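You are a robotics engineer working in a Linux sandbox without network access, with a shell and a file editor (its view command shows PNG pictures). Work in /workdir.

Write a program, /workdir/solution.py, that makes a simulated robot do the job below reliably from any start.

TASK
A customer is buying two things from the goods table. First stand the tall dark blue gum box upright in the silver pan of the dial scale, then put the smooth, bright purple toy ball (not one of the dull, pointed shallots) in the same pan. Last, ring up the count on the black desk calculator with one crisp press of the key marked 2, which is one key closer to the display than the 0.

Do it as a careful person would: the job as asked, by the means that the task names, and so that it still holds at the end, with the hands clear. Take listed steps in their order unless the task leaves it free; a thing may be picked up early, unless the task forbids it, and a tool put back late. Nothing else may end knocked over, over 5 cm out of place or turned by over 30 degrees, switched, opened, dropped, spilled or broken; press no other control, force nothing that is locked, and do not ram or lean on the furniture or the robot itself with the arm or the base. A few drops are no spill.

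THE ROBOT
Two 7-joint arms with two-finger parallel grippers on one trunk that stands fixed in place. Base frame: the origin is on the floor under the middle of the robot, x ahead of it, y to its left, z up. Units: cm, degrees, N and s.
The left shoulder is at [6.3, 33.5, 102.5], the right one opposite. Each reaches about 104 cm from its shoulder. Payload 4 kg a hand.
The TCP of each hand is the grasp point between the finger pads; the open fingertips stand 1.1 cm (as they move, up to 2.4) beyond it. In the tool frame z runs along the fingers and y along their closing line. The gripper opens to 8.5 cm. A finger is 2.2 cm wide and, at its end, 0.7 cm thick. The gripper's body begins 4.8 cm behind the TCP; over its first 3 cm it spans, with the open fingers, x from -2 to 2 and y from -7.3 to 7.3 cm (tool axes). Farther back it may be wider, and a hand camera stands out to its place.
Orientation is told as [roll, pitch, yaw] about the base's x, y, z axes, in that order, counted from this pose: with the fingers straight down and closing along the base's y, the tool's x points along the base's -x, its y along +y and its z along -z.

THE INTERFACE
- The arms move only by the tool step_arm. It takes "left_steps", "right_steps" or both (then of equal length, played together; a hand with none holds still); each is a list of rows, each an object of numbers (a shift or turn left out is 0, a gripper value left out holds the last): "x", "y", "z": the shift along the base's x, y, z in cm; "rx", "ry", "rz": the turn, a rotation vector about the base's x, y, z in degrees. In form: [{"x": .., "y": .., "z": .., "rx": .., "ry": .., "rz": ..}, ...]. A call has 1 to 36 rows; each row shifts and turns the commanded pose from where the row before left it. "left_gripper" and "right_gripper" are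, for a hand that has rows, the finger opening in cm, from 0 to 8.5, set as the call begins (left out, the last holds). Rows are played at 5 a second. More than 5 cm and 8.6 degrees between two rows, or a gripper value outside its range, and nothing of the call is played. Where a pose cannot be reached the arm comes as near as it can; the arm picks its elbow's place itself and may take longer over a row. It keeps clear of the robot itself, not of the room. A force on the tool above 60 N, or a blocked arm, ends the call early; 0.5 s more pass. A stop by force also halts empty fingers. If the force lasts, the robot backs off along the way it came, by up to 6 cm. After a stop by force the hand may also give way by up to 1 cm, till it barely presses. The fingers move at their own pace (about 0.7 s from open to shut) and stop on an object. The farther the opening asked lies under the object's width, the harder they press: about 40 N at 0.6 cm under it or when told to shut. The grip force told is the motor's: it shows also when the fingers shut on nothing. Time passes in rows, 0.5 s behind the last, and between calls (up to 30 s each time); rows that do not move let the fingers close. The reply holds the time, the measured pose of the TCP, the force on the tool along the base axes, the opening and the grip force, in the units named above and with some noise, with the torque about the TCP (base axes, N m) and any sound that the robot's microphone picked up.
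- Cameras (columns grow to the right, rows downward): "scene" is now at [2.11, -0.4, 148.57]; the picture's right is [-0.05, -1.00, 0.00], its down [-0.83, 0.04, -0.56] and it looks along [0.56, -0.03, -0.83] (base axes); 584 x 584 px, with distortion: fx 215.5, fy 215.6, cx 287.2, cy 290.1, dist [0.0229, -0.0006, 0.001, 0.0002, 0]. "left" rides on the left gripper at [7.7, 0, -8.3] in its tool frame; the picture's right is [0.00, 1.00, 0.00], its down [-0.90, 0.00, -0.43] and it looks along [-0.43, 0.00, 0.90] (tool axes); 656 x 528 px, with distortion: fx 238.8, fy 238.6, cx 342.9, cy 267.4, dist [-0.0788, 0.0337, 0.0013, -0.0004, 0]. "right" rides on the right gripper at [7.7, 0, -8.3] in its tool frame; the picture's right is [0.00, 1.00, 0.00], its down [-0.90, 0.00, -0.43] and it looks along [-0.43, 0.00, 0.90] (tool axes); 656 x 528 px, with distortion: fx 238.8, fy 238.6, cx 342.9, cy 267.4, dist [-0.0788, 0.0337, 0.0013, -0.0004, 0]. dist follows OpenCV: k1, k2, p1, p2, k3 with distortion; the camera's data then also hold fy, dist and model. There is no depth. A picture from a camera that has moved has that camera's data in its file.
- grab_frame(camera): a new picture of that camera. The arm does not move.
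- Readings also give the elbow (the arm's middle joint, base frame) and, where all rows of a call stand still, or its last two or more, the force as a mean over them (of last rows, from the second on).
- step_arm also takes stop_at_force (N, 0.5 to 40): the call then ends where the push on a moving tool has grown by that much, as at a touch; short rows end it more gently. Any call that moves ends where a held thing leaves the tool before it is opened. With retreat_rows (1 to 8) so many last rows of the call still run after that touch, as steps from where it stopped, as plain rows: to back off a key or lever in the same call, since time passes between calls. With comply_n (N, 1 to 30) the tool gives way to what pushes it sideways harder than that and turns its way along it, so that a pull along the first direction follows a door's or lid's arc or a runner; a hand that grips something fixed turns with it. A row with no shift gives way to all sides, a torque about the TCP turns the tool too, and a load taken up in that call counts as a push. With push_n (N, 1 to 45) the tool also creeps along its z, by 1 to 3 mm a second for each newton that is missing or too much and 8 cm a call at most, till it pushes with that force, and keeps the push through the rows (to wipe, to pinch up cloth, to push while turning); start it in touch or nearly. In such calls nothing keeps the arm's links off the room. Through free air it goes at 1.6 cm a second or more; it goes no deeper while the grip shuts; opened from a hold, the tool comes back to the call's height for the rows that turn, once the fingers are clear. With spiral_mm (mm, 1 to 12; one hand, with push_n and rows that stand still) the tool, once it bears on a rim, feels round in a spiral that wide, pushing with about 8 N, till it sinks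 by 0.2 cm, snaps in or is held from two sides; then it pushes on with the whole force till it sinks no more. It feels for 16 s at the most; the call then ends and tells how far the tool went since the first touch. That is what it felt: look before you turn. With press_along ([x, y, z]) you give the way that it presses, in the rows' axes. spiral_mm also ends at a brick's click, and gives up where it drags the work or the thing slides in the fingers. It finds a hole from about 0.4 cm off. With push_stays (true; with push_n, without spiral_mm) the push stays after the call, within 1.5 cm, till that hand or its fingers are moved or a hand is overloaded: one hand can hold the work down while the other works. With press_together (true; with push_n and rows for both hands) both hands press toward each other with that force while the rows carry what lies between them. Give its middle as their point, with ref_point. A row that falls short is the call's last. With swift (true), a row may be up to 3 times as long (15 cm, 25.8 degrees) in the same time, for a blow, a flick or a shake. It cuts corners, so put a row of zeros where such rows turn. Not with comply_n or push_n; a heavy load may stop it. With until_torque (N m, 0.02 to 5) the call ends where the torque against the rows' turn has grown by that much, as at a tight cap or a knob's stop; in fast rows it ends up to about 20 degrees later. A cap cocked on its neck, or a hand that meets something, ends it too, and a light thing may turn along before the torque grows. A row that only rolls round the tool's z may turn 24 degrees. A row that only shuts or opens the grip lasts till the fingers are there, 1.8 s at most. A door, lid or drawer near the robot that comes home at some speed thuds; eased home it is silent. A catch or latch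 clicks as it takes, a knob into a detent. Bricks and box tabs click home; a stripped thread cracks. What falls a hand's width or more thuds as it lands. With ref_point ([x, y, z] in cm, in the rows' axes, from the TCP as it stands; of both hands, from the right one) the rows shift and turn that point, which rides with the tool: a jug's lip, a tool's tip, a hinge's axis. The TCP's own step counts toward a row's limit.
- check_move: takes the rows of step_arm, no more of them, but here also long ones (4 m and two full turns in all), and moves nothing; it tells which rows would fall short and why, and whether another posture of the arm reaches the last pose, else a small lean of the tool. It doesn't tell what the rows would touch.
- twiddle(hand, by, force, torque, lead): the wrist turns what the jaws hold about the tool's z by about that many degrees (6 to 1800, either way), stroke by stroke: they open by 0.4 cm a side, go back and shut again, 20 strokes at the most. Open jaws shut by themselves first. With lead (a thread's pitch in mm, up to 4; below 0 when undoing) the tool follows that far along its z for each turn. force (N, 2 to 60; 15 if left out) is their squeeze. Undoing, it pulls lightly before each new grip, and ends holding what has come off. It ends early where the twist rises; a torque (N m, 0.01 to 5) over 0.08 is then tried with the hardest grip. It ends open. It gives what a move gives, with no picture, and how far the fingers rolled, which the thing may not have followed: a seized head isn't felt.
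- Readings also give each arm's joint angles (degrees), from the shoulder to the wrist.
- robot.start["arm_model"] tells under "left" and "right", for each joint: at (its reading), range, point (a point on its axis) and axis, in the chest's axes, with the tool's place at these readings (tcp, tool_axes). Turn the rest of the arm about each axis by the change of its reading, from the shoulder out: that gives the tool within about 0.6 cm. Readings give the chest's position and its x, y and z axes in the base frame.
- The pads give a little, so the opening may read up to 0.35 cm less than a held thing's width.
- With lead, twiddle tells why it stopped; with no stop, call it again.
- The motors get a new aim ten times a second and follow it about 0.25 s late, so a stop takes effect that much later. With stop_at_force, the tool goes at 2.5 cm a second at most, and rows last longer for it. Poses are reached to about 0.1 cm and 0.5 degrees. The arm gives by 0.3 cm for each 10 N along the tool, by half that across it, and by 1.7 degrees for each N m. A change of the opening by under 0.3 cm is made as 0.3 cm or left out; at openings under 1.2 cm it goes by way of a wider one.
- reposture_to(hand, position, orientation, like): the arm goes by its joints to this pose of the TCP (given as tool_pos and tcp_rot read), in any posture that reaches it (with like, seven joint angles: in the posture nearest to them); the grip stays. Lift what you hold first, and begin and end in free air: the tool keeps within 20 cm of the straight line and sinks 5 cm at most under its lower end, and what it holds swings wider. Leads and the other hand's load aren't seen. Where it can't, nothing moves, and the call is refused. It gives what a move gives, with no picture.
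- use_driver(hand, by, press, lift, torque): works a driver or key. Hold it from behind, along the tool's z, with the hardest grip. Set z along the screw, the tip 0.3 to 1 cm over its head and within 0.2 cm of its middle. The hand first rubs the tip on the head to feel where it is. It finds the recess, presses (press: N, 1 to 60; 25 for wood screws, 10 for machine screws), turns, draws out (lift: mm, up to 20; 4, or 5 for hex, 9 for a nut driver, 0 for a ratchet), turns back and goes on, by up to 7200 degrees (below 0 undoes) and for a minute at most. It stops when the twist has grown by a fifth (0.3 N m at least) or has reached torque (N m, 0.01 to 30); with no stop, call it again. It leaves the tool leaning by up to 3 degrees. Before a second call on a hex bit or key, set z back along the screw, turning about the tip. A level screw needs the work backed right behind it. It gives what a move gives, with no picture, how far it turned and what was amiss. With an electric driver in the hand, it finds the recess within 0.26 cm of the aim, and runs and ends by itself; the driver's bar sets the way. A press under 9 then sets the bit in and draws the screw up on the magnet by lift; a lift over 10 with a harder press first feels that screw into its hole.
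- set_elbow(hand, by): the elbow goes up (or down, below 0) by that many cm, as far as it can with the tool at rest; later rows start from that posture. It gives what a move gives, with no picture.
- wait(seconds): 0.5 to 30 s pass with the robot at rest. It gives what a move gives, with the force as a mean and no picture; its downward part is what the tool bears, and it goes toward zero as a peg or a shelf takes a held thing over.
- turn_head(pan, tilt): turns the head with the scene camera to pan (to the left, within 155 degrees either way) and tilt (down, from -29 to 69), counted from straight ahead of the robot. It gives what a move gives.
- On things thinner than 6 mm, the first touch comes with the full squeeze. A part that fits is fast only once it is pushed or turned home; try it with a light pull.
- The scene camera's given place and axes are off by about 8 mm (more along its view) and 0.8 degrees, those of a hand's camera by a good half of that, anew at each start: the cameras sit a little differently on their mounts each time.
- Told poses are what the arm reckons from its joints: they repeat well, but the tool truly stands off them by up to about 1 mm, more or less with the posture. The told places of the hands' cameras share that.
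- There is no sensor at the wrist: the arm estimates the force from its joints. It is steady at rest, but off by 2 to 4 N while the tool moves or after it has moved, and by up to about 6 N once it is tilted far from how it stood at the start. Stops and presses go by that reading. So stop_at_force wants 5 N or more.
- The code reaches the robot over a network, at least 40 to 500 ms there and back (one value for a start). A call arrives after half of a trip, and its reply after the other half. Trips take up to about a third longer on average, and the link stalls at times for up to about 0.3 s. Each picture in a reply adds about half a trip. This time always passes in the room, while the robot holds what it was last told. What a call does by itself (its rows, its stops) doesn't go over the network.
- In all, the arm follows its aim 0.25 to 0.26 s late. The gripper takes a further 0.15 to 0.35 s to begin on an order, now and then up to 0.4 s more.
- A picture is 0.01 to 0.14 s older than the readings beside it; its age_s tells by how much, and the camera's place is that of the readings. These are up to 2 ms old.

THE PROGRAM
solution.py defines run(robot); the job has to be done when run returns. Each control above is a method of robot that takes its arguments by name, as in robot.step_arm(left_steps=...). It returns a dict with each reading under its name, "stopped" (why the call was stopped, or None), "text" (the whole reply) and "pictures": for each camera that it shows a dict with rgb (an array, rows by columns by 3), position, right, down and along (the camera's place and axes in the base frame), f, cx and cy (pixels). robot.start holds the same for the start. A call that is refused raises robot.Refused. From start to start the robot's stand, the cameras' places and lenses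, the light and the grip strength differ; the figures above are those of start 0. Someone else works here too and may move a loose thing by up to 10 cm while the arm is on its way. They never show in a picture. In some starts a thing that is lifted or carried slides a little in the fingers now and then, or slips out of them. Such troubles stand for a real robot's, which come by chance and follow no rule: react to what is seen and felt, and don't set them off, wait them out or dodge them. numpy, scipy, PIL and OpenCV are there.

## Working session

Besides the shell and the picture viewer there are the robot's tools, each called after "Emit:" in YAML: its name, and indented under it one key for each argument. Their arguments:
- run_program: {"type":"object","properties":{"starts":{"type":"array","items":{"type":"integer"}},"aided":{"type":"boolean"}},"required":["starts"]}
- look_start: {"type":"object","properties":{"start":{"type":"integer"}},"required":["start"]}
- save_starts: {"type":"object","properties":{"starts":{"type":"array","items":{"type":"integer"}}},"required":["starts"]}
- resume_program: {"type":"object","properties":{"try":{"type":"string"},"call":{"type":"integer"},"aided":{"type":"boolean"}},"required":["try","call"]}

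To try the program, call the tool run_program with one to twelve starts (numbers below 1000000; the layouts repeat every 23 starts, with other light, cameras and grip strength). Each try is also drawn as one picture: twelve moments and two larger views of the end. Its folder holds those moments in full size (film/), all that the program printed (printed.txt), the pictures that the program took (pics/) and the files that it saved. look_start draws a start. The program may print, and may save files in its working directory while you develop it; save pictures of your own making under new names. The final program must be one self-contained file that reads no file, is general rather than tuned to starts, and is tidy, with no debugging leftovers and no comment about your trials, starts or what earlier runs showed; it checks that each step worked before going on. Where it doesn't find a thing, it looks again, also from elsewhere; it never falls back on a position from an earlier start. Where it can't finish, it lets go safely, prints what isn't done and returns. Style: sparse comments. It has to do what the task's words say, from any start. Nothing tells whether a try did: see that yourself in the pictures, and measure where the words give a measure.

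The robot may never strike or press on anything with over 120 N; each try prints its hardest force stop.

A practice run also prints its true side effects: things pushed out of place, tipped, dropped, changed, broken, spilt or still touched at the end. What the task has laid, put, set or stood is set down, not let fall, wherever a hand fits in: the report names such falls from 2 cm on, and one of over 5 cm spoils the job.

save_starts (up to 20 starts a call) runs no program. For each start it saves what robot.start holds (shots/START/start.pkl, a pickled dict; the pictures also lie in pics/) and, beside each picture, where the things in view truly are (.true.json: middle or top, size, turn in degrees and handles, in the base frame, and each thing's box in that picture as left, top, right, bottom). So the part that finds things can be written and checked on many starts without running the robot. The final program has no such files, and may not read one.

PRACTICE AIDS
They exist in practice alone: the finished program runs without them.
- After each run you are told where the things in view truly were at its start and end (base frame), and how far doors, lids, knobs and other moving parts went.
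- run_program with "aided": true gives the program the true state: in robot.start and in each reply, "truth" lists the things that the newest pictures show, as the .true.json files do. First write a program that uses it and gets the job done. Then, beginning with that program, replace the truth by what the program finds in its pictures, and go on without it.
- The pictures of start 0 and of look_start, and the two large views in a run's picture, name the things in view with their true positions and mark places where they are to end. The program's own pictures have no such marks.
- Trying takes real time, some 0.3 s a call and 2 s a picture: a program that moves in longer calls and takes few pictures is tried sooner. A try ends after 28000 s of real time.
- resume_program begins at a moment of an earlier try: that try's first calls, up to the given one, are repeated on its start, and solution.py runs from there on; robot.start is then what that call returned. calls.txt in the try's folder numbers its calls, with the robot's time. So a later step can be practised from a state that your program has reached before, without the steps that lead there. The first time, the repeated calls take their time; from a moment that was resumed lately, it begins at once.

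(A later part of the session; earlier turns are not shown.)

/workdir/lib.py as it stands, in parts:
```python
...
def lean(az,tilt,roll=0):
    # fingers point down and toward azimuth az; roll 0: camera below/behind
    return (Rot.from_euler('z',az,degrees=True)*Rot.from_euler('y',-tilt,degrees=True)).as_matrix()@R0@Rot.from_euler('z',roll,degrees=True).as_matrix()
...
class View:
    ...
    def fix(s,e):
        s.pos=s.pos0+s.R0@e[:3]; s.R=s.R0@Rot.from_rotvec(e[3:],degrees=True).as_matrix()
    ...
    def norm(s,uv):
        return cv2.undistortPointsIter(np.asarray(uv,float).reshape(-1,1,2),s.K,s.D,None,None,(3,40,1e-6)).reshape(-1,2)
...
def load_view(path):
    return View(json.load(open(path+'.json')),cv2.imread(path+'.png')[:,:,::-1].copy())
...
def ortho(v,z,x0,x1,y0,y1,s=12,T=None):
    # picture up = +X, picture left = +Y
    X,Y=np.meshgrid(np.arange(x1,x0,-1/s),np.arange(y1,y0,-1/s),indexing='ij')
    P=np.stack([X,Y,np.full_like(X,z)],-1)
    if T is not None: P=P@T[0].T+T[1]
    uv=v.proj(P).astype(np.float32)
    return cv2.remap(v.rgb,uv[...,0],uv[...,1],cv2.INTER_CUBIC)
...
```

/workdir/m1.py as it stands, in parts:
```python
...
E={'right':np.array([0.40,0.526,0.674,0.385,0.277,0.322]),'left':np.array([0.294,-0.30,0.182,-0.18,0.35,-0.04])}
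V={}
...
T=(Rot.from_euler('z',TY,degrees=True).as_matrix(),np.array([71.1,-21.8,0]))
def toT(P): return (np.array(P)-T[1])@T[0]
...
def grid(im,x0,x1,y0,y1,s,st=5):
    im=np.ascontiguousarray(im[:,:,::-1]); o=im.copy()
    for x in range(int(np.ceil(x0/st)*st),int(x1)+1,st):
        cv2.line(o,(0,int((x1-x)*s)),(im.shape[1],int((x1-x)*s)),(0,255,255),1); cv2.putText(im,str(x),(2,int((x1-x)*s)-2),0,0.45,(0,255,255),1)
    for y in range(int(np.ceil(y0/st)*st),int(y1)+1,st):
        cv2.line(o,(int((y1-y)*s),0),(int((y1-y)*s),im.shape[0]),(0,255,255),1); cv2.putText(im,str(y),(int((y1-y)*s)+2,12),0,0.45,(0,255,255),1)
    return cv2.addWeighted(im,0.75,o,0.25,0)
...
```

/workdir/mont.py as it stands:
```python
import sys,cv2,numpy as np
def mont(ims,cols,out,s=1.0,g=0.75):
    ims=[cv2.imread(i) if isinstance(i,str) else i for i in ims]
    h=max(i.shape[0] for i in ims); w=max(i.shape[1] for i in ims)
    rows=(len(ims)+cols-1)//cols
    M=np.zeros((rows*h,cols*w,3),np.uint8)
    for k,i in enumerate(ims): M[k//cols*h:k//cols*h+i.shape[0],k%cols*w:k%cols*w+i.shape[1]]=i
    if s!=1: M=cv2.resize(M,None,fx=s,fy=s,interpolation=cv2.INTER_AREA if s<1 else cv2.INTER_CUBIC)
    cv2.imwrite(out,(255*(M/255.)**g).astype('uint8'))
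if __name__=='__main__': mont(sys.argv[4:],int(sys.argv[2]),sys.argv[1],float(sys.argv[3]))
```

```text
.......................................................................................................................................................................................................................................................................................................................................................................................................................................................................................................................................................................................................................................................................................................................................................................................................................................................................................................................................................................................................................................................................................................................................................................................................................................................................................................................................................................................................................................................................................................................................................................................................................................................................................................................................................................................................................................................................................................................................................................................................................................................................................................................................................................................................................................................................................................................................................................................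............................................................................................................................................................................................................

start 9: the program crashed; ended at 24 s after 22 calls; force stops 0; side effects: price card on the floor; scale pan was pushed out of place; gum box is still touched; picture: runs/008_start9/film.png
truly, at the start (base frame, cm): mint gum box middle [84.8, -8.8, 69.7], turned -135.0 degrees; scale pan middle [74.6, -26.2, 89.7], turned -137.0 degrees; toy ball middle [59.3, -20.9, 63.2], turned -139.0 degrees; calculator two key middle [88.9, 11.7, 63.4], slid to -0.0 (shut 0.0, open 0.2)
truly, at the end (base frame, cm): mint gum box middle [73.8, -23.1, 99.0], turned -134.0 degrees; scale pan middle [63.2, -52.4, 2.8], turned -135.0 degrees; toy ball middle [59.3, -20.9, 63.2], turned -139.0 degrees; scale platform middle [74.6, -26.2, 86.3], slid to -0.03 (shut -0.2, open 1.6); ginger jar lid middle [89.7, -19.1, 81.6], turned -139.0 degrees; dial scale middle [75.2, -25.7, 72.6], turned -137.0 degrees; jug middle [64.7, -7.3, 71.4], turned -27.0 degrees; ribbed bucket lid middle [106.8, -5.7, 93.2], turned 56.0 degrees; ginger jar middle [89.7, -19.1, 72.1], turned -139.0 degrees
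truly, parts that move: calculator two key slides from 0 (shut) to 2 (open) mm: -0 at the start, -0 to -0 on the way, -0 at the end; scale needle turns from -60 (shut) to 420 (open) degrees: -0.1 at the start, -8.2 to -0.1 on the way, -8.2 at the end; scale platform slides from -2 (shut) to 16 (open) mm: -0 at the start, -0.3 to -0 on the way, -0.3 at the end; calculator plus key slides from 0 (shut) to 2 (open) mm: -0 at the start, -0 to -0 on the way, -0 at the end; calculator equals key slides from 0 (shut) to 2 (open) mm: -0 at the start, -0 to -0 on the way, -0 at the end; calculator minus key slides from 0 (shut) to 2 (open) mm: -0 at the start, -0 to -0 on the way, -0 at the end
left None [-1.3  1.4  2. ] 11.5
left None [-1.2  1.2  1.8] 13.2
grip 4.72 12.9
T gripped  box [84.9, -8.7, 69.8] -135.0 0
left None [-0.   0.3 -4.3] 16.1
T lift1  box [85.0, -8.7, 71.7] -135.0 0
left None [  1.6  -1.3 -19. ] 18.1
T lift2  box [84.2, -7.8, 82.0] -135.0 0
T over  box [73.4, -22.8, 99.6] -134.0 9
T over  pan [63.1, -52.3, 2.8] -137.0 0
left None [-2.6  2.6  4.2] 23.0
T low  box [73.7, -23.1, 98.9] -134.0 9
grip 4.72 17.4
Traceback (most recent call last):
  File "solution.py", line 59, in run
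    b.move('left',q-Z*0.8,R,step=0.12,stop_at_force=5); look('left','down')
    ~~~~~~^^^^^^^^^^^^^^^^^^^^^^^^^^^^^^^^^^^^^^^^^^^^
  File "solution.py", line 16, in move
    s.last=s.r.step_arm(**a,**kw)
           ~~~~~~~~~~~~^^^^^^^^^^
Refused: the rows must be a list of 1 to 36 entries

start 10: the program ran to its end; ended at 86 s after 65 calls; force stops 0; side effects: none; picture: runs/008_start10/film.png
truly, at the start (base frame, cm): mint gum box middle [77.2, -8.9, 69.7], turned -136.0 degrees; scale pan middle [66.9, -26.1, 89.7], turned -138.0 degrees; toy ball middle [51.6, -20.7, 63.2], turned -140.0 degrees; calculator two key middle [81.5, 11.6, 63.4], slid to -0.0 (shut 0.0, open 0.2); price card middle [66.9, -26.1, 87.4], its own corners [[67.1, -20.8, 87.3], [62.1, -28.3, 87.3], [66.7, -31.4, 87.3], [71.7, -23.9, 87.3]], 100% lying open
truly, at the end (base frame, cm): mint gum box middle [76.7, -8.6, 69.7], turned -137.0 degrees; scale pan middle [66.9, -26.1, 89.7], turned -138.0 degrees; toy ball middle [64.2, -28.7, 89.0], turned -165.0 degrees; calculator two key middle [81.6, 11.6, 63.4], slid to -0.0 (shut 0.0, open 0.2); price card middle [67.4, -27.9, 87.4], its own corners [[66.8, -22.6, 87.4], [62.9, -30.8, 87.3], [68.0, -33.1, 87.3], [71.8, -25.0, 87.3]], 100% lying open
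truly, parts that move: calculator two key slides from 0 (shut) to 2 (open) mm: -0 at the start, -0 to -0 on the way, -0 at the end; scale needle turns from -60 (shut) to 420 (open) degrees: -0.1 at the start, -0.1 to 4.1 on the way, 0.1 at the end; scale platform slides from -2 (shut) to 16 (open) mm: -0 at the start, -0 to -0 on the way, -0 at the end; calculator plus key slides from 0 (shut) to 2 (open) mm: -0 at the start, -0 to -0 on the way, -0 at the end; calculator equals key slides from 0 (shut) to 2 (open) mm: -0 at the start, -0 to -0 on the way, -0 at the end; calculator minus key slides from 0 (shut) to 2 (open) mm: -0 at the start, -0 to -0 on the way, -0 at the end; ribbed bucket handle turns from 0 (shut) to 120 (open) degrees: -0 at the start, -0 to -0 on the way, -0 at the end; salt heap slides from -77 (shut) to 6 (open) mm: -0.1 at the start, -0.1 to -0.1 on the way, -0.1 at the end
............................................................................................................................................................................................................................................................................................................................................................................................................................................................................................................................................................................................................................................................................................................................................................................................................................................................................................................................................................................................................................................................................................................................................................................................................................................................................................................................................................................................................................................................................................................................................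.......................................................................................................................................................................................................................................................................................................................................................................................................................................................................................................................................................................................................................................................................................................................................................................................................................................................................................................................................................................................................................................................

start 11: the program ran to its end; ended at 91 s after 65 calls; force stops 0; side effects: price card on the floor; scale pan was pushed out of place; price card was pushed out of place; picture: runs/008_start11/film.png
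truly, at the start (base frame, cm): mint gum box middle [82.5, -6.8, 69.7], turned -136.0 degrees; scale pan middle [72.1, -24.0, 89.7], turned -138.0 degrees; toy ball middle [56.8, -18.5, 63.2], turned -140.0 degrees; calculator two key middle [86.9, 13.6, 63.4], slid to -0.0 (shut 0.0, open 0.2); price card middle [72.1, -24.0, 87.4], its own corners [[72.3, -18.7, 87.3], [67.3, -26.2, 87.3], [71.9, -29.3, 87.3], [76.9, -21.9, 87.3]], 100% lying open
truly, at the end (base frame, cm): mint gum box middle [73.4, -23.1, 95.1], turned -136.0 degrees; scale pan middle [53.3, -56.8, 2.7], turned -106.0 degrees; toy ball middle [69.4, -26.8, 88.5], turned -165.0 degrees; calculator two key middle [87.0, 13.6, 63.4], slid to -0.0 (shut 0.0, open 0.2)
truly, parts that move: calculator two key slides from 0 (shut) to 2 (open) mm: -0 at the start, -0 to -0 on the way, -0 at the end; scale needle turns from -60 (shut) to 420 (open) degrees: -0.1 at the start, -8.2 to 7.2 on the way, 2.7 at the end; scale platform slides from -2 (shut) to 16 (open) mm: -0 at the start, -0.3 to 0.3 on the way, 0.1 at the end; calculator plus key slides from 0 (shut) to 2 (open) mm: -0 at the start, -0 to -0 on the way, -0 at the end; calculator equals key slides from 0 (shut) to 2 (open) mm: -0 at the start, -0 to -0 on the way, -0 at the end; calculator minus key slides from 0 (shut) to 2 (open) mm: -0 at the start, -0 to -0 on the way, -0 at the end; calculator zero key slides from 0 (shut) to 2 (open) mm: -0 at the start, -0 to -0 on the way, -0 at the end; ribbed bucket handle turns from 0 (shut) to 120 (open) degrees: -0 at the start, -0 to -0 on the way, -0 at the end
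................................................................................................................................................................................................................................................................................................................................................................................................................................................................................................................................................................................................................................................................................................................................................................................................................................................................................................................................................................................................................................................................................................................................................................................................................................................................................................................................................................................................................................................................................................................................................................................................................................................................................................................................................................................................................................................................................................................................................................................................................................................................................................................................................................................................................................................................................................................................................................................................................................................................................................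...................................................................................................

start 12: the program ran to its end; ended at 77 s after 65 calls; force stops 0; side effects: none; picture: runs/008_start12/film.png
truly, at the start (base frame, cm): mint gum box middle [84.5, 0.4, 69.7], turned -128.0 degrees; scale pan middle [76.5, -18.0, 89.7], turned -130.0 degrees; toy ball middle [60.6, -14.6, 63.2], turned -132.0 degrees; calculator two key middle [86.1, 21.3, 63.4], slid to -0.0 (shut 0.0, open 0.2)
truly, at the end (base frame, cm): mint gum box middle [77.2, -16.8, 95.6], turned -127.0 degrees; scale pan middle [76.5, -18.0, 89.6], turned -130.0 degrees; toy ball middle [74.0, -21.1, 89.0], turned -158.0 degrees; calculator two key middle [86.2, 21.3, 63.4], slid to -0.0 (shut 0.0, open 0.2)
truly, parts that move: calculator two key slides from 0 (shut) to 2 (open) mm: -0 at the start, -0 to -0 on the way, -0 at the end; scale needle turns from -60 (shut) to 420 (open) degrees: -0.1 at the start, -0.1 to 16.4 on the way, 11.1 at the end; scale platform slides from -2 (shut) to 16 (open) mm: -0 at the start, -0 to 0.4 on the way, 0.4 at the end; calculator plus key slides from 0 (shut) to 2 (open) mm: -0 at the start, -0 to -0 on the way, -0 at the end; calculator equals key slides from 0 (shut) to 2 (open) mm: -0 at the start, -0 to -0 on the way, -0 at the end; calculator minus key slides from 0 (shut) to 2 (open) mm: -0 at the start, -0 to -0 on the way, -0 at the end; ribbed bucket handle turns from 0 (shut) to 120 (open) degrees: -0 at the start, -0 to -0 on the way, -0 at the end; salt heap slides from -77 (shut) to 6 (open) mm: -0.1 at the start, -0.1 to -0.1 on the way, -0.1 at the end
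................................................................................................................................................................................................................................................................................................................................................................................................................................................................................................................................................................................................................................................................................................................................................................................................................................................................................................................................................................................................................................................................................................................................................................................................................................................................................................................................................................................................................................................................................................................................................................................................................................................................................................................................................................................................................................................................................................................................................................................................................................................................................................................................................................................................................................................................................................................................................................................................................................................................................................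...................................................................................................
```

```bash
cd /workdir; for s in 0 4 7 8 10 11; do echo == $s; grep -v '^\.\.\.' runs/008_start$s/printed.txt | grep -v 'ball' | cut -c1-110 | head -20; done
```

```text
== 0
grip 4.87 34.7
T lift1  box [81.2, -3.6, 76.9] -130.0 1
T lift2  box [78.6, -1.1, 102.2] -130.0 1
T over  box [71.8, -18.8, 100.4] -130.0 2
T low  box [74.7, -21.3, 95.6] -130.0 1
grip 4.73 17.4
left stopped in row 7 (left hand): the force on the tool changed  [-0.1  0.1  2.4] 26.0
grip 3.36 17.7
right stopped in row 14 (right hand): the force on the tool change [0.  0.  0.5] 56.2
T brel  box [74.6, -21.1, 95.6] -137.0 0
None
== 4
grip 4.88 23.9
T lift1  box [78.7, 3.4, 76.4] -127.0 2
T lift2  box [76.0, 5.5, 101.8] -127.0 2
T over  box [70.0, -12.6, 100.8] -127.0 3
T low  box [73.2, -15.0, 95.8] -127.0 2
grip 4.69 15.6
left stopped in row 5 (left hand): the force on the tool changed  [-0.   0.   2.2] 22.7
T released  box [73.5, -15.1, 95.6] -125.0 0
grip 3.37 17.4
right stopped in row 15 (right hand): the force on the tool change [-0.  -0.   0.5] 52.7
None
== 7
grip 5.08 32.0
T lift1  box [76.8, -7.2, 77.1] -135.0 1
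T lift2  box [74.4, -4.7, 102.3] -135.0 1
T over  box [65.9, -21.6, 101.8] -135.0 1
T low  box [68.8, -24.5, 96.8] -135.0 1
grip 4.88 22.8
left stopped in row 14 (left hand): the force on the tool changed [ 0.  -0.   1.1] 25.4
T down  box [68.8, -24.4, 95.6] -135.0 0
grip 3.37 16.5
right stopped in row 15 (right hand): the force on the tool change [-0.  -0.   0.4] 57.3
T brel  box [68.7, -24.3, 95.6] -142.0 0
None
== 8
grip 4.84 33.1
left stopped in row 4 (left hand): the held thing left the tool;  [-0.  -0.1 -0.3] 16.3
T lift1  box [82.8, -5.8, 69.7] -138.0 0
left None [  1.2  -1.3 -13.1] 18.5
grip 4.45 0.1
grip 3.36 22.0
right stopped in row 15 (right hand): the force on the tool change [ 0.  -0.   0.7] 63.3
None
== 10
grip 4.99 36.5
left stopped in row 4 (left hand): the held thing left the tool;  [-0.   0.1 -0.4] 15.8
T lift1  box [76.7, -8.6, 69.7] -137.0 0
grip 4.37 0.1
grip 3.35 18.3
right stopped in row 13 (right hand): the force on the tool change [-0.   0.1  0.6] 62.9
None
== 11
grip 5.08 33.4
T gripped  box [82.7, -6.8, 69.8] -136.0 0
T lift1  box [81.7, -5.8, 77.1] -137.0 0
left None [ 1.  -0.8 -9.7] 19.8
T lift2  box [80.3, -4.1, 92.6] -136.0 1
T over  box [70.7, -20.3, 101.7] -136.0 1
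T over  pan [52.8, -52.9, 5.8] -37.0 28
T low  box [73.5, -23.1, 96.7] -136.0 0
T low  pan [53.4, -56.8, 2.9] -105.0 2
T low  pan [53.1, -56.9, 3.2] -106.0 4
grip 4.77 16.9
left stopped in row 19 (left hand): the force on the tool changed [-0.  -0.1  0.7] 29.5
T down  box [73.5, -23.1, 95.1] -137.0 0
T down  pan [53.3, -56.8, 2.7] -106.0 0
grip 3.36 17.4
right stopped in row 15 (right hand): the force on the tool change [ 0.  -0.   0.2] 67.0
None
```

```bash
cd /workdir; grep -E '^T (box|ball|key|start|gripped|end|released)' runs/008_start*/printed.txt | cut -c10-110; python3 - <<'E'
import pickle
for s in (8,11):
    L=pickle.load(open(f'/workdir/runs/008_start{s}/log.pkl','rb'))
    for c,r in L[:18]:
        if c=='state': print(s,r['clock'],r['left_tool_pos'],r['left_tcp_rot'],r['left_joint angles'],r['left_grip_width'],r['left_grip_force'],r['stopped'])
    r=L[10][1]; print([k for k in r])
    print([l for l in L[12][1]['text'].split('\n') if not l.startswith(('left_','right_','chest','head'))])
E
```

```text
start11/printed.txt:T gripped  box [82.7, -6.8, 69.8] -136.0 0
start2/printed.txt:T gripped  box [82.5, -2.0, 69.8] -133.0 0
start2/printed.txt:T gripped ball [57.2, -15.1, 63.2] -136.0 1
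start4/printed.txt:T released  box [73.5, -15.1, 95.6] -125.0 0
start5/printed.txt:T gripped ball [56.7, -14.4, 63.2] -133.0 2
start9/printed.txt:T gripped  box [84.9, -8.7, 69.8] -135.0 0
8 5.4 [76.29, 0.63, 100.94] [-0.1, -40.0, -46.1] [-7.8, 62.2, -75.9, 60.1, 61.8, 52.8, 175.8] 7.03 0.0 None
8 7.2 [77.18, -0.6, 88.25] [0.1, -40.1, -46.2] [-7.0, 70.3, -68.2, 66.6, 70.1, 39.6, 169.1] 7.03 0.0 None
8 9.0 [79.83, -3.09, 80.75] [0.0, -39.8, -45.6] [-1.6, 78.0, -64.5, 58.5, 71.6, 36.0, 171.1] 7.03 0.0 None
8 11.2 [82.44, -5.73, 76.41] [0.2, -40.1, -46.3] [2.4, 92.8, -88.6, 46.8, 93.9, 47.1, 175.9] 7.03 0.1 None
8 14.3 [82.58, -5.87, 76.45] [0.2, -40.0, -45.7] [2.9, 92.1, -86.9, 46.1, 92.5, 46.4, 175.4] 4.84 33.1 None
8 16.3 [81.49, -4.97, 83.85] [-0.1, -39.9, -46.2] [0.6, 86.0, -88.9, 50.1, 89.8, 51.9, 174.4] 4.45 0.0 stopped in row 4 (left hand): the held thing left the tool; the commanded pose is now the measured one
8 18.5 [80.31, -3.64, 96.04] [-0.1, -40.0, -45.7] [0.4, 78.5, -98.9, 48.6, 90.2, 64.3, 175.2] 4.45 0.1 None
8 21.3 [70.47, -19.18, 108.6] [-0.1, -39.9, -45.7] [21.7, 66.8, -96.9, 34.7, 90.8, 73.8, 166.7] 4.45 0.0 None
8 23.3 [73.22, -22.16, 103.59] [0.3, -40.0, -46.4] [27.3, 71.3, -94.2, 24.7, 90.8, 69.0, 172.8] 4.45 0.1 None
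['stopped', 'text', 'clock', 'left_tool_pos', 'left_tcp_rot', 'left_ft_force', 'left_wrist_torque', 'left_grip_width', 'left_grip_force', 'left_joint angles', 'left_elbow', 'right_tool_pos', 'right_tcp_rot', 'right_ft_force', 'right_wrist_torque', 'right_grip_width', 'right_grip_force', 'right_joint angles', 'right_elbow', "left joints allow a turn about the tool's z of", 'chest position', 'chest axes', 'head pan, tilt', 'stopped in row 4 (left hand)', 'truth']
['clock: 18.5', 'left hand out of reach, approached as far as the arm can: row 5 (row 5: joint 7 at its end (1 is at the shoulder); short by 1.9 cm and 0.0 degrees)', "left joints allow a turn about the tool's z of: [0.0, -350.0]"]
11 6.3 [75.93, 0.06, 100.9] [-0.4, -40.0, -45.8] [-7.3, 61.1, -73.6, 60.6, 59.6, 51.3, 175.7] 7.03 0.1 None
11 8.2 [76.82, -0.97, 88.31] [0.3, -40.0, -46.3] [-6.0, 68.3, -64.5, 67.1, 66.5, 37.4, 169.5] 7.03 0.1 None
11 9.9 [79.46, -3.74, 80.77] [0.2, -39.9, -46.3] [-0.8, 77.0, -62.4, 59.0, 69.9, 34.7, 171.2] 7.03 0.1 None
11 11.8 [82.09, -6.43, 76.13] [-0.1, -40.1, -45.7] [3.7, 86.7, -70.9, 47.1, 77.2, 38.5, 175.5] 7.03 0.0 None
11 14.9 [82.17, -6.41, 76.41] [0.0, -40.2, -45.8] [3.4, 88.0, -75.0, 47.1, 81.6, 40.4, 174.8] 5.08 33.4 None
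11 17.3 [81.12, -5.34, 83.9] [-0.1, -39.7, -46.2] [1.1, 81.5, -77.6, 50.6, 79.0, 46.4, 174.4] 4.83 21.8 None
11 19.8 [79.66, -3.66, 99.41] [0.4, -40.0, -45.9] [1.6, 78.1, -106.3, 47.6, 95.5, 70.1, 175.2] 4.83 21.7 None
11 22.3 [70.11, -19.63, 108.66] [0.0, -40.2, -45.8] [22.3, 68.3, -102.4, 35.5, 96.7, 75.6, 165.9] 4.77 16.8 None
11 24.2 [72.83, -22.67, 103.58] [-0.3, -40.0, -45.8] [28.0, 72.3, -99.7, 24.5, 96.4, 70.5, 172.0] 4.77 16.9 None
['stopped', 'text', 'clock', 'left_tool_pos', 'left_tcp_rot', 'left_ft_force', 'left_wrist_torque', 'left_grip_width', 'left_grip_force', 'left_joint angles', 'left_elbow', 'right_tool_pos', 'right_tcp_rot', 'right_ft_force', 'right_wrist_torque', 'right_grip_width', 'right_grip_force', 'right_joint angles', 'right_elbow', "left joints allow a turn about the tool's z of", 'chest position', 'chest axes', 'head pan, tilt', 'truth']
['clock: 19.8', 'left hand out of reach, approached as far as the arm can: row 6 (row 6: joint 7 at its end (1 is at the shoulder); short by 1.3 cm and 0.0 degrees)', "left joints allow a turn about the tool's z of: [0.0, -350.0]"]
```

```bash
cd /workdir; cat > m5.py <<'E'
from m1 import *
def side(v,az,b,s,off=0):
    d=np.array([np.cos(np.radians(az)),np.sin(np.radians(az)),0]); Z=np.array([0,0,1.])
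    M=np.c_[Z,d,np.cross(Z,d)]
    return grid(ortho(v,off,*b,s,(M,T[1])),*b,s,2)
v1=load_view('runs/005_start1/pics/007_left'); v1.fix(E['left'])
v2=load_view('runs/007_start1/pics/035_right'); v2.fix(E['right'])
v3=load_view('runs/007_start1/pics/037_right'); v3.fix(E['right'])
v4=load_view('runs/007_start1/pics/006_left'); v4.fix(E['left'])
for v in (v1,v2,v3,v4): print(toT(v.pos).round(1))
d=T[1]-v4.pos; a4=np.degrees(np.arctan2(d[1],d[0]))+90
mont([side(v4,a4,(76,96,-15,15),20),side(V[22],-45+140,(76,96,-15,15),20),side(v2,135,(60,86,-12,18),20,0),side(v3,135,(60,86,-12,18),20,0)],2,'v/a.png',g=0.6)
E
python3 m5.py
```

```text
[-48.5   8.1 104.2]
[-14.4 -30.3  94.1]
[-14.4 -23.5  79.6]
[-25.8  17.8  89.4]
```

View /workdir/v/a.png

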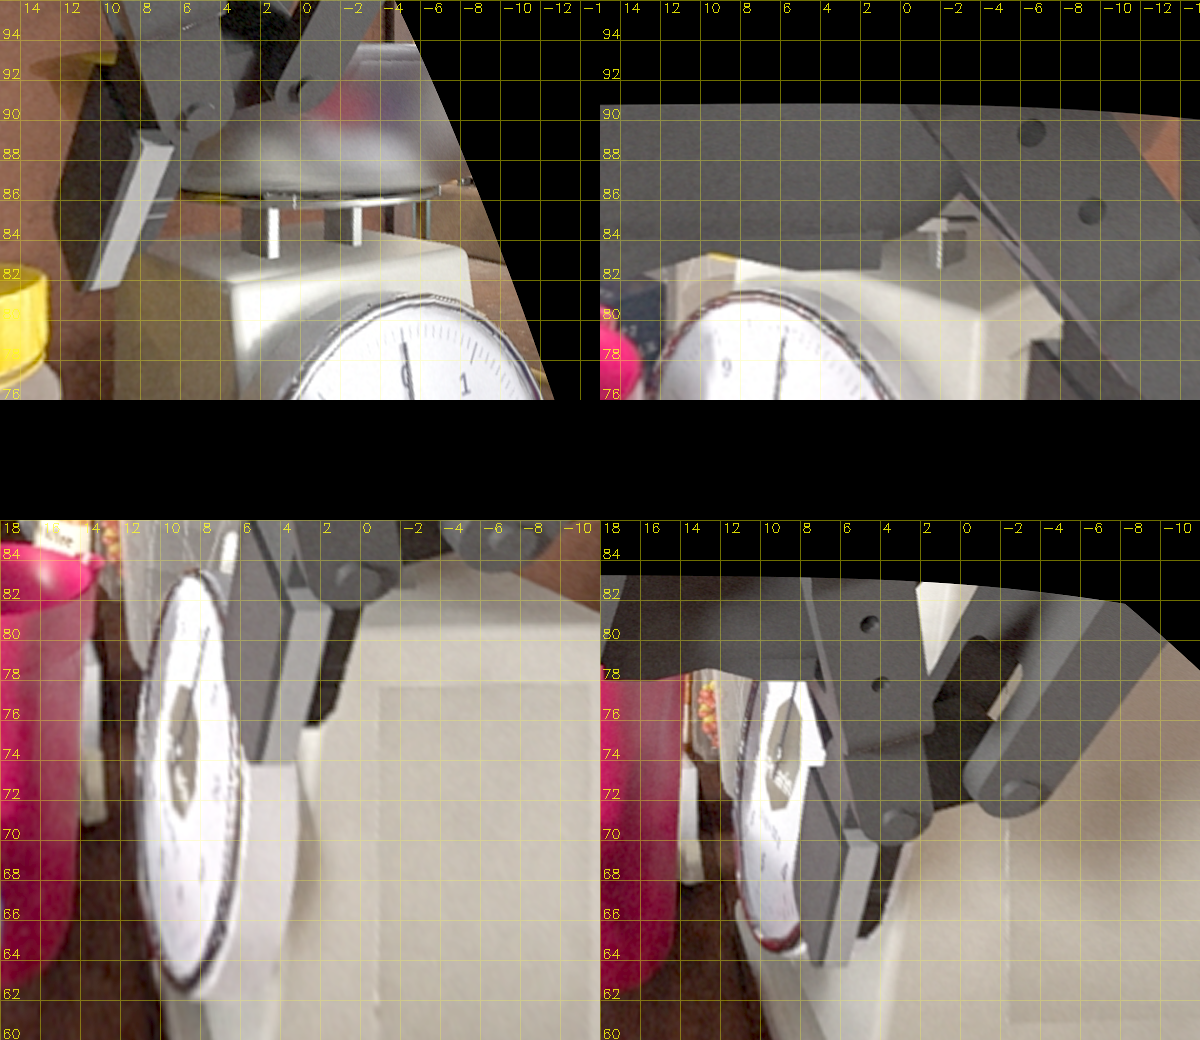

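```bash
cd /workdir; cat > geo.py <<'E'
from lib import *
UP=np.array([0,0,1.])
def heading(az): return np.array([np.cos(np.radians(az)),np.sin(np.radians(az)),0.])
def tip_reach(w): return np.sqrt(5.7**2-(w/2-0.6)**2)-3.278
def hand_spheres(w):
    t,h,knee=tip_reach(w),w/2,5.4+0.1*w
    quarter=[(0.8,h+0.33,t-0.33,0.35),(0,h+0.33,t-0.33,0.35),(0.5,h+0.62,t-1.3,0.63),(0.5,h+0.65,t-2.6,0.65),
      (0.75,h+2.2,t-4.3,0.8),(1.2,h+0.9,t-4.2,0.75),(0.6,(h+2.2+knee)/2,(t-11.5)/2,0.85),(0.6,knee,-7.2,0.9),(0.6,4.2,-7.8,0.9),
      (1.3,(h+1.9)/2,(t-11.8)/2,0.7),(1,1,-6,1.2),(0,2,-8.3,2.2),(2.4,0,-11.2,1.6),(0,2.4,-11.2,1.6)]
    half=[(-4.2,0.7,-9,1.25),(-4.2,0.7,-11,1.25),(8.5,0,-9.7,2.0),(5.5,0,-11.5,0.9),(7,1.1,-14.7,1.6),(7,3.2,-14.7,1.6),(4.5,2.7,-14.7,1.6),
      (0,0,-12.5,4.0),(0,0,-16,4.1),(0,0,-20,4.2),(0,0,-24,4.6),(0,0,-28,5),(0,0,-32,5.5)]
    half+=quarter+[(-x,y,z,r) for x,y,z,r in quarter]
    return np.unique(half+[(x,-y,z,r) for x,y,z,r in half],axis=0)
class Block:
    def __init__(s,c,half,R): s.c,s.half,s.R=np.array(c,float),np.array(half,float),R
    def distance(s,P):
        q=np.abs((P-s.c)@s.R)-s.half
        return np.linalg.norm(np.maximum(q,0),axis=-1)+np.minimum(q.max(-1),0)
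class Cone:
    def __init__(s,top,r,depth,taper=0,axis=UP): s.top,s.r,s.depth,s.taper,s.axis=np.array(top,float),r,depth,taper,axis
    def distance(s,P):
        d=P-s.top; h=d@s.axis; rad=np.sqrt(np.maximum((d*d).sum(-1)-h*h,0))
        a=rad-s.r-s.taper*np.clip(h,-s.depth,0); b=np.maximum(h,-s.depth-h)
        return np.hypot(np.maximum(a,0),np.maximum(b,0))+np.minimum(np.maximum(a,b),0)
class Bowl:
    PROFILE=np.array([(0,-5.0),(6.3,-5.0),(8.6,-3.9),(10.4,-2.1),(11.6,-0.1),(12.7,0)])
    def __init__(s,top): s.top=np.array(top,float)
    def distance(s,P):
        d=P-s.top; r,h=np.hypot(d[...,0],d[...,1]),d[...,2]; out=np.inf
        for a,b in zip(s.PROFILE,s.PROFILE[1:]):
            e=b-a; t=np.clip(((r-a[0])*e[0]+(h-a[1])*e[1])/(e@e),0,1)
            out=np.minimum(out,np.hypot(r-a[0]-t*e[0],h-a[1]-t*e[1]))
        return out
def yawm(a): return Rot.from_euler('z',a,degrees=True).as_matrix()
def world(pan=(0,0),ty=0):
    M=yawm(ty); o=np.r_[pan[:2],0]; f=lambda *p: M@np.array(p,float)+o
    return dict(pan=Bowl(f(0,0,92.3)),base=Block(f(0,0,62.3),(10.5,8.3,0.9),M),body=Block(f(0,0,74),(8,6.6,12.5),M),
      dial=Cone(f(-9.8,0,74.3),8.7,3.5,0,-M[:,0]),jug=Cone(f(-19.6,5.4,82),5.7,20.5,0.055),cup=Cone(f(-21.7,-5.2,71.3),4.25,9.8,0.07),
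      jar=Cone(f(5.5,16.2,82.5),4.5,21),bucket=Cone(f(4.9,37,93.5),16.3,32,0.11),
      rimR=Block(f(-4,-12,62),(24.5,1,2.5),M),rimF=Block(f(-27.4,40,62),(1,53,2.5),M),table=Block(f(-4,40,58),(24.5,53,3.5),M),soap=Block(f(-14,24,64.5),(2.5,4.8,3),M))
def clear(W,p,R,w,n=3):
    S=hand_spheres(w); P=p+S[:,:3]@R.T
    d={k:(o.distance(P)-S[:,3]) for k,o in W.items()}
    return [(k,round(float(v.min()),1),tuple(S[v.argmin(),:3].round(0).tolist())) for k,v in sorted(d.items(),key=lambda kv:kv[1].min())[:n]]
if __name__=='__main__':
    W=world(); print(len(hand_spheres(4)))
    W2=dict(W); W2.pop('table')
    print('ball')
    for roll in (0,180):
        for az in (70,80,90,100,110):
            for t in (10,18,25):
                R=lean(az,t,roll); print(roll,az,t,clear(W2,np.array([-14,-8.2,63.2])-R[:,2]*1.2,R,4.6))
    print('box')
    for t in (25,30,35,40,45):
        R=lean(4,t,180); print(t,[clear(W,np.array([-7.1,19,76.2+h]),R,7.5,1) for h in (0,4,8,12)])
    print('place')
    W3=dict(W,box=Block((0,1,95.55),(4.25,2.4,8.25),np.eye(3)))
    for roll in (0,180):
      for t in (25,30,35,40,45):
        R=lean(90,t,roll); print(roll,t,clear(W3,np.array([0,-4.4,89.0])-R[:,2]*1.3,R,4.2,2),clear(dict(b=W3['box']),np.array([0,-4.4,89.0])-R[:,2]*1.3,R,4.2,1))
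E
python3 geo.py
```

```text
66
ball
0 70 10 [('cup', -1.8, (-1.0, 5.0, -5.0)), ('base', 0.3, (-0.0, -3.0, 1.0)), ('rimR', 0.4, (0.0, -3.0, -0.0))]
0 70 18 [('cup', -1.5, (-1.0, 5.0, -5.0)), ('rimR', 0.2, (0.0, -3.0, -0.0)), ('base', 0.3, (-0.0, -3.0, 1.0))]
0 70 25 [('cup', -1.2, (-1.0, 5.0, -5.0)), ('rimR', 0.1, (0.0, -3.0, -0.0)), ('base', 0.3, (-1.0, -3.0, 2.0))]
0 80 10 [('cup', -1.4, (-1.0, 5.0, -5.0)), ('base', 0.1, (-0.0, -3.0, 1.0)), ('dial', 0.5, (-1.0, -4.0, -8.0))]
0 80 18 [('cup', -0.8, (-1.0, 5.0, -5.0)), ('base', 0.1, (-0.0, -3.0, 1.0)), ('rimR', 0.7, (1.0, -3.0, -2.0))]
0 80 25 [('cup', -0.4, (-1.0, 4.0, -2.0)), ('base', 0.1, (-0.0, -3.0, 1.0)), ('rimR', 0.4, (1.0, -3.0, -2.0))]
0 90 10 [('cup', -0.7, (-1.0, 5.0, -5.0)), ('dial', -0.2, (-1.0, -4.0, -8.0)), ('base', 0.1, (-0.0, -3.0, 1.0))]
0 90 18 [('cup', -0.1, (-1.0, 4.0, -2.0)), ('base', 0.1, (-0.0, -3.0, 1.0)), ('rimR', 0.8, (1.0, -3.0, -2.0))]
0 90 25 [('base', 0.1, (0.0, -3.0, 1.0)), ('cup', 0.2, (-1.0, 4.0, -2.0)), ('rimR', 0.4, (1.0, -3.0, -2.0))]
0 100 10 [('dial', -1.1, (-1.0, -6.0, -7.0)), ('base', -0.0, (0.0, -3.0, 1.0)), ('cup', 0.1, (-1.0, 5.0, -5.0))]
0 100 18 [('base', -0.1, (0.0, -3.0, 1.0)), ('dial', 0.0, (-1.0, -6.0, -7.0)), ('cup', 0.6, (-1.0, 4.0, -2.0))]
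0 100 25 [('base', -0.1, (0.0, -3.0, 1.0)), ('rimR', 0.4, (1.0, 3.0, -2.0)), ('cup', 0.9, (-1.0, 4.0, -2.0))]
0 110 10 [('dial', -2.1, (-1.0, -6.0, -7.0)), ('body', -0.4, (-1.0, -6.0, -7.0)), ('base', -0.0, (0.0, -3.0, 1.0))]
0 110 18 [('dial', -1.0, (-1.0, -6.0, -7.0)), ('base', -0.0, (0.0, -3.0, 1.0)), ('rimR', 0.2, (0.0, 3.0, -0.0))]
0 110 25 [('base', -0.1, (0.0, -3.0, 1.0)), ('dial', -0.0, (-1.0, -6.0, -7.0)), ('rimR', 0.1, (0.0, 3.0, -0.0))]
180 70 10 [('dial', -1.8, (7.0, 3.0, -15.0)), ('cup', -1.8, (1.0, -5.0, -5.0)), ('body', -0.0, (7.0, 3.0, -15.0))]
180 70 18 [('cup', -1.5, (1.0, -5.0, -5.0)), ('dial', -0.3, (7.0, 3.0, -15.0)), ('rimR', 0.2, (-0.0, 3.0, -0.0))]
180 70 25 [('cup', -1.2, (1.0, -5.0, -5.0)), ('rimR', 0.1, (-0.0, 3.0, -0.0)), ('base', 0.3, (1.0, 3.0, 2.0))]
180 80 10 [('cup', -1.4, (1.0, -5.0, -5.0)), ('dial', -1.3, (7.0, 3.0, -15.0)), ('base', 0.1, (0.0, 3.0, 1.0))]
180 80 18 [('cup', -0.8, (1.0, -5.0, -5.0)), ('dial', -0.6, (7.0, 3.0, -15.0)), ('base', 0.1, (0.0, 3.0, 1.0))]
180 80 25 [('cup', -0.4, (1.0, -4.0, -2.0)), ('base', 0.1, (0.0, 3.0, 1.0)), ('rimR', 0.4, (-1.0, 3.0, -2.0))]
180 90 10 [('cup', -0.7, (1.0, -5.0, -5.0)), ('dial', -0.6, (7.0, 3.0, -15.0)), ('base', 0.1, (0.0, 3.0, 1.0))]
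180 90 18 [('dial', -0.6, (7.0, 3.0, -15.0)), ('cup', -0.1, (1.0, -4.0, -2.0)), ('base', 0.1, (0.0, 3.0, 1.0))]
180 90 25 [('base', 0.1, (-0.0, 3.0, 1.0)), ('cup', 0.2, (1.0, -4.0, -2.0)), ('rimR', 0.4, (-1.0, -3.0, -2.0))]
180 100 10 [('dial', -1.1, (1.0, 6.0, -7.0)), ('base', -0.0, (-0.0, 3.0, 1.0)), ('cup', 0.1, (1.0, -5.0, -5.0))]
180 100 18 [('dial', -0.2, (7.0, 3.0, -15.0)), ('base', -0.1, (-0.0, 3.0, 1.0)), ('cup', 0.6, (1.0, -4.0, -2.0))]
180 100 25 [('base', -0.1, (-0.0, 3.0, 1.0)), ('dial', 0.2, (7.0, 3.0, -15.0)), ('rimR', 0.4, (-1.0, -3.0, -2.0))]
180 110 10 [('dial', -2.1, (1.0, 6.0, -7.0)), ('body', -0.4, (1.0, 6.0, -7.0)), ('base', -0.0, (-0.0, 3.0, 1.0))]
180 110 18 [('dial', -1.0, (1.0, 6.0, -7.0)), ('base', -0.0, (-0.0, 3.0, 1.0)), ('rimR', 0.2, (-0.0, -3.0, -0.0))]
180 110 25 [('dial', -0.1, (7.0, 3.0, -15.0)), ('base', -0.1, (-0.0, 3.0, 1.0)), ('rimR', 0.1, (-0.0, -3.0, -0.0))]
box
25 [[('bucket', 1.3, (7.0, -3.0, -15.0))], [('bucket', 1.4, (8.0, 0.0, -10.0))], [('bucket', 1.3, (1.0, -6.0, -3.0))], [('bucket', 0.9, (1.0, -6.0, -3.0))]]
30 [[('bucket', 2.3, (7.0, -3.0, -15.0))], [('bucket', 2.0, (1.0, -6.0, -3.0))], [('bucket', 1.5, (1.0, -6.0, -3.0))], [('bucket', 1.1, (1.0, -6.0, -3.0))]]
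35 [[('bucket', 2.6, (1.0, -6.0, -3.0))], [('bucket', 2.2, (1.0, -6.0, -3.0))], [('bucket', 1.7, (1.0, -6.0, -3.0))], [('bucket', 1.3, (1.0, -6.0, -3.0))]]
40 [[('bucket', 2.8, (1.0, -6.0, -3.0))], [('bucket', 2.4, (1.0, -6.0, -3.0))], [('bucket', 1.9, (1.0, -6.0, -3.0))], [('bucket', 1.5, (1.0, -6.0, -3.0))]]
45 [[('bucket', 2.9, (1.0, -4.0, 1.0))], [('bucket', 2.5, (1.0, -4.0, 1.0))], [('bucket', 2.0, (1.0, -4.0, 1.0))], [('bucket', 1.6, (1.0, -4.0, 1.0))]]
place
0 25 [('pan', 0.5, (1.0, -2.0, 2.0)), ('body', 1.3, (1.0, -2.0, 2.0))] [('b', 1.7, (-1.0, 2.0, 2.0))]
0 30 [('pan', 0.4, (1.0, -2.0, 2.0)), ('body', 1.2, (1.0, -2.0, 2.0))] [('b', 1.7, (-1.0, 2.0, 2.0))]
0 35 [('pan', 0.4, (1.0, -2.0, 2.0)), ('body', 1.2, (1.0, -2.0, 2.0))] [('b', 1.7, (-1.0, 2.0, 2.0))]
0 40 [('pan', 0.4, (1.0, -2.0, 2.0)), ('body', 1.2, (1.0, -2.0, 2.0))] [('b', 1.7, (-1.0, 2.0, 2.0))]
0 45 [('pan', 0.4, (1.0, -2.0, 2.0)), ('body', 1.2, (1.0, -2.0, 2.0))] [('b', 1.7, (-1.0, 2.0, 2.0))]
180 25 [('box', -2.1, (8.0, 0.0, -10.0)), ('pan', 0.5, (-1.0, -2.0, 2.0))] [('b', -2.1, (8.0, 0.0, -10.0))]
180 30 [('box', -0.9, (8.0, 0.0, -10.0)), ('pan', 0.4, (-1.0, -2.0, 2.0))] [('b', -0.9, (8.0, 0.0, -10.0))]
180 35 [('box', 0.3, (8.0, 0.0, -10.0)), ('pan', 0.4, (-1.0, -2.0, 2.0))] [('b', 0.3, (8.0, 0.0, -10.0))]
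180 40 [('pan', 0.4, (-1.0, -2.0, 2.0)), ('body', 1.2, (-1.0, -2.0, 2.0))] [('b', 1.6, (8.0, 0.0, -10.0))]
180 45 [('pan', 0.4, (-1.0, -2.0, 2.0)), ('body', 1.2, (-1.0, -2.0, 2.0))] [('b', 1.7, (1.0, -2.0, 2.0))]
```

```bash
cd /workdir; cat > collect.py <<'E'
import numpy as np, cv2, pickle
from scipy.spatial.transform import Rotation as Rot
R0=np.diag([-1.,1.,-1.])
LOG=open('out.txt','w')
def P(*a): print(*a,file=LOG,flush=True)
def rot_of(rpy): return Rot.from_euler('xyz',rpy,degrees=True).as_matrix()@R0
def lean(az,tilt,roll=180):
    return (Rot.from_euler('z',az,degrees=True)*Rot.from_euler('y',-tilt,degrees=True)).as_matrix()@R0@Rot.from_euler('z',roll,degrees=True).as_matrix()
def D(az): return np.array([np.cos(np.radians(az)),np.sin(np.radians(az)),0])
Z=np.array([0,0,1.])
class Stop(Exception): pass
def run(robot):
    S={'last':robot.start}; log=[]; TR={}
    def pose(h): return np.array(S['last'][h+'_tool_pos']),rot_of(S['last'][h+'_tcp_rot'])
    def move(h,p,R,step=4.0,grip=None,**kw):
        p0,Ra=pose(h); d=np.array(p,float)-p0; w=Rot.from_matrix(R@Ra.T).as_rotvec(degrees=True)
        n=min(36,max(1,int(np.ceil(max(np.linalg.norm(d)/step,np.linalg.norm(w)/8)))))
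        a={h+'_steps':[dict(zip(['x','y','z','rx','ry','rz'],map(float,np.r_[d,w]/n)))]*n}
        if grip is not None: a[h+'_gripper']=grip
        L=S['last']=robot.step_arm(**a,**kw); p1,R1=pose(h)
        P('  m',h[0],np.round(p,1),np.round(p1-p,1),np.int32(L[h+'_joint angles']),L[h+'_grip_width'],L[h+'_grip_force'],L[h+'_ft_force'],L['clock'],str(L['stopped'])[:70],[l for l in L['text'].split('\n') if 'reach' in l or 'sound' in l.lower() or 'heard' in l.lower()])
        if not kw and not L['stopped'] and np.linalg.norm(p1-p)>1.0: raise Stop('short')
        return L
    def wait(t): S['last']=robot.wait(seconds=t)
    def upd(r,tag):
        for t in r.get('truth',[]):
            o=TR.get(t['name'])
            if o is not None and np.linalg.norm(np.subtract(o['centre'],t['centre']))>0.25: P('T',tag,t['name'],t['centre'],t.get('yaw'),t.get('tilt'),'moved',np.round(np.linalg.norm(np.subtract(o['centre'],t['centre'])),1),S['last']['clock'])
            TR[t['name']]=t
    def look(c,tag):
        r=robot.grab_frame(camera=c); upd(r,tag); pic=dict(r['pictures'][c]); pic['rgb']=cv2.imencode('.png',pic['rgb'])[1]
        log.append(dict(cam=c,tag=tag,pic=pic,truth=dict(TR),state={k:v for k,v in S['last'].items() if k not in('pictures','arm_model')}))
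    upd(robot.start,'start')
    for c,pic in robot.start['pictures'].items():
        pic=dict(pic); pic['rgb']=cv2.imencode('.png',pic['rgb'])[1]
        log.append(dict(cam=c,tag='start',pic=pic,truth=dict(TR),state={k:v for k,v in S['last'].items() if k not in('pictures',)}))
    try:
        move('left',[38,30,112],lean(0,5,-90)); look('left','survey')
        for p,R in [([44,-28,112],lean(0,5,-90)),([46,-36,106],lean(15,22)),([42,-16,106],lean(10,20)),([56,-6,108],lean(20,30)),([60,-24,108],lean(5,22))]:
            move('right',p,R); look('right','survey')
        move('right',[38,-45,112],lean(0,15))
        for p,R in [([46,4,108],lean(-25,22)),([62,-4,108],lean(-30,32)),([58,28,108],lean(-5,25)),([72,14,106],lean(-15,30))]:
            move('left',p,R); look('left','survey')
        ty=TR['scale pan']['yaw']+88
        for attempt in range(3):
            def boxpose():
                t=TR['mint gum box']; az=(t['yaw']+90+40+90)%180-130
                return np.array(t['centre'])+Z*(8.25-1.8)-0.5*D(az),lean(az,38),az
            p,R,az=boxpose()
            if TR['mint gum box']['tilt']>5: raise Stop('tipped')
            move('left',p-R[:,2]*14+Z*10,R,grip=7.5); look('left','box high')
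            p,R,az=boxpose()
            move('left',p-R[:,2]*7,R); look('left','box pre')
            p,R,az=boxpose()
            move('left',p,R,step=1.5)
            move('left',p,R,grip=4.2); wait(0.6); look('left','box gripped')
            ok=not move('left',p+Z*6-D(az)*1.0,R,step=1.5)['stopped']; look('left','box lift1')
            if not ok: move('left',pose('left')[0]-R[:,2]*8,R,grip=7.5); continue
            ok=not move('left',p+Z*34.5-D(az)*5,R,step=2.5)['stopped']; look('left','box lift2')
            if ok: break
        else: raise Stop('box')
        pan=np.array(TR['scale pan']['centre']); az=-42; R=lean(az,42-4)
        q=pan+D(az+90)*1.0-0.5*D(az); q[2]=87.4+14.7
        if move('left',q+Z*8-D(az)*5,R,step=2.5)['stopped']: look('scene','lost'); raise Stop('lost')
        look('left','box over')
        off=np.array(TR['mint gum box']['centre'])-pose('left')[0]
        q=pan+D(az+90)*1.0; q[2]=87.35+8.25; q-=off
        move('left',q+Z*1.5,R,step=1.5); look('left','box low'); look('scene','box low'); look('right','box low')
        move('left',q-Z*1.5,R,step=0.12,stop_at_force=5)
        p=pose('left')[0]
        move('left',p,R,grip=7); wait(0.6)
        move('left',p-R[:,2]*10,R,step=2); look('left','box released')
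        move('left',[45,25,112],lean(-20,20),grip=0)
        for attempt in range(3):
            def ballpose():
                R=lean(ty+98,27); return np.array(TR['toy ball']['centre'])-R[:,2]*1.2,R
            p,R=ballpose()
            move('right',p-R[:,2]*26+Z*4-D(ty)*4,R,grip=4.5); look('right','ball high')
            p0=p; p,R=ballpose()
            move('right',p-R[:,2]*12-D(ty)*1.5,R); look('right','ball pre')
            p,R=ballpose()
            if np.linalg.norm(np.array(TR['toy ball']['centre'])[:2]-pan[:2]+D(ty)[:2]*14+D(ty+90)[:2]*8.2)>1.5: raise Stop('ball moved')
            move('right',p-R[:,2]*5,R); look('right','ball pre2')
            p,R=ballpose()
            move('right',p,R,step=0.5,stop_at_force=8)
            move('right',p,R,grip=2.8); wait(0.6); look('right','ball gripped')
            ok=not move('right',p+Z*4-R[:,2]*1,R,step=1)['stopped']; look('right','ball lift1')
            if ok: break
            move('right',p-R[:,2]*14+Z*2,R)
        else: raise Stop('ball')
        move('right',p+Z*4-R[:,2]*12-D(ty)*3,R,step=2.5)
        if move('right',p+Z*25-R[:,2]*12-D(ty)*4,R,step=2.5)['stopped']: look('scene','lost'); raise Stop('lost')
        look('right','ball lift2')
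        R=lean(az+90,42); q=pan-D(az+90)*4.5; q[2]=87.4+1.7; q-=R[:,2]*1.3
        move('right',q-R[:,2]*10+Z*2,R,step=2.5); look('right','ball over')
        move('right',q+Z*0.8,R,step=1.5)
        move('right',q-Z*0.8,R,step=0.1,stop_at_force=5); look('right','ball down')
        p=pose('right')[0]
        move('right',p,R,grip=4.3); wait(0.6)
        move('right',p-R[:,2]*10+Z*2,R,step=2); look('right','ball released')
        move('right',[42,-42,110],lean(10,20))
        R=lean(-12,33)
        def keypose(): return np.array(TR['calculator two key']['handles'][0])-R[:,2]*2.4+R[:,0]*1.1
        p=keypose(); move('left',p-R[:,2]*16+Z*8,R); look('left','key high')
        p=keypose(); move('left',p-R[:,2]*8+Z*1,R); look('left','key pre')
        p=keypose(); move('left',p+Z*1.0,R,step=2); look('left','key pre2')
        t0=S['last']['clock']
        S['last']=robot.step_arm(left_steps=[dict(z=-0.3)]*8+[dict(z=1.5)]*2,stop_at_force=6,retreat_rows=2); P(t0,[l for l in S['last']['text'].split('\n') if not l.startswith(('right','chest','head'))])
        move('left',p-R[:,2]*8+Z*1,R); look('left','key done')
        P(robot.check_move(left_steps=[dict(z=20),dict(x=-30,y=10),dict(x=80)]))
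        P(robot.check_move(left_steps=[dict(z=20),dict(x=-30,y=10)]))
        move('left',[45,28,108],R)
    except Stop as e: P('STOP',e)
    look('scene','end')
    pickle.dump(log,open('log.pkl','wb'))
E
cp collect.py solution.py
```

```text
(no output)
```

Emit:
run_program:
  starts: [9]
  aided: true

```text
start 9: the program ran to its end; ended at 9 s after 4 calls; force stops 0; side effects: none; picture: runs/009_start9/film.png
truly, at the start (base frame, cm): mint gum box middle [84.8, -8.8, 69.7], turned -135.0 degrees; scale pan middle [74.6, -26.2, 89.7], turned -137.0 degrees; toy ball middle [59.3, -20.9, 63.2], turned -139.0 degrees; calculator two key middle [88.9, 11.7, 63.4], slid to -0.0 (shut 0.0, open 0.2)
truly, at the end (base frame, cm): mint gum box middle [84.8, -8.8, 69.7], turned -135.0 degrees; scale pan middle [74.6, -26.2, 89.7], turned -137.0 degrees; toy ball middle [59.3, -20.9, 63.2], turned -139.0 degrees; calculator two key middle [88.9, 11.7, 63.4], slid to -0.0 (shut 0.0, open 0.2); price card middle [74.6, -26.2, 87.4], its own corners [[74.8, -20.9, 87.3], [69.8, -28.4, 87.3], [74.5, -31.5, 87.3], [79.5, -23.9, 87.3]], 100% lying open
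truly, parts that move: calculator two key slides from 0 (shut) to 2 (open) mm: -0 at the start, -0 to -0 on the way, -0 at the end
```

```bash
cd /workdir; cut -c1-330 runs/009_start9/out.txt
```

```text
  m l [ 38  30 112] [ 0.  -0.   0.1] [23 -3 16 96  1 82 83] 8.51 0.0 [-0.2, -1.6, -0.4] 3.1 None []
  m r [ 44 -28 112] [-3.1  2.3  2.6] [141 -49  55  86  49 117 175] 8.51 0.0 [1.0, 0.4, -0.3] 8.9 None ['right hand out of reach, approached as far as the arm can: row 10 (row 10: joint 6, 7 at its end (1 is at the shoulder); short by 1.4 cm and 7.0 degrees)']
STOP short
```

```bash
cd /workdir; sed -i 's/(\[44,-28,112\],lean(0,5,-90))/([44,-28,112],lean(0,5,90))/' collect.py; cp collect.py solution.py
```

```text
(no output)
```

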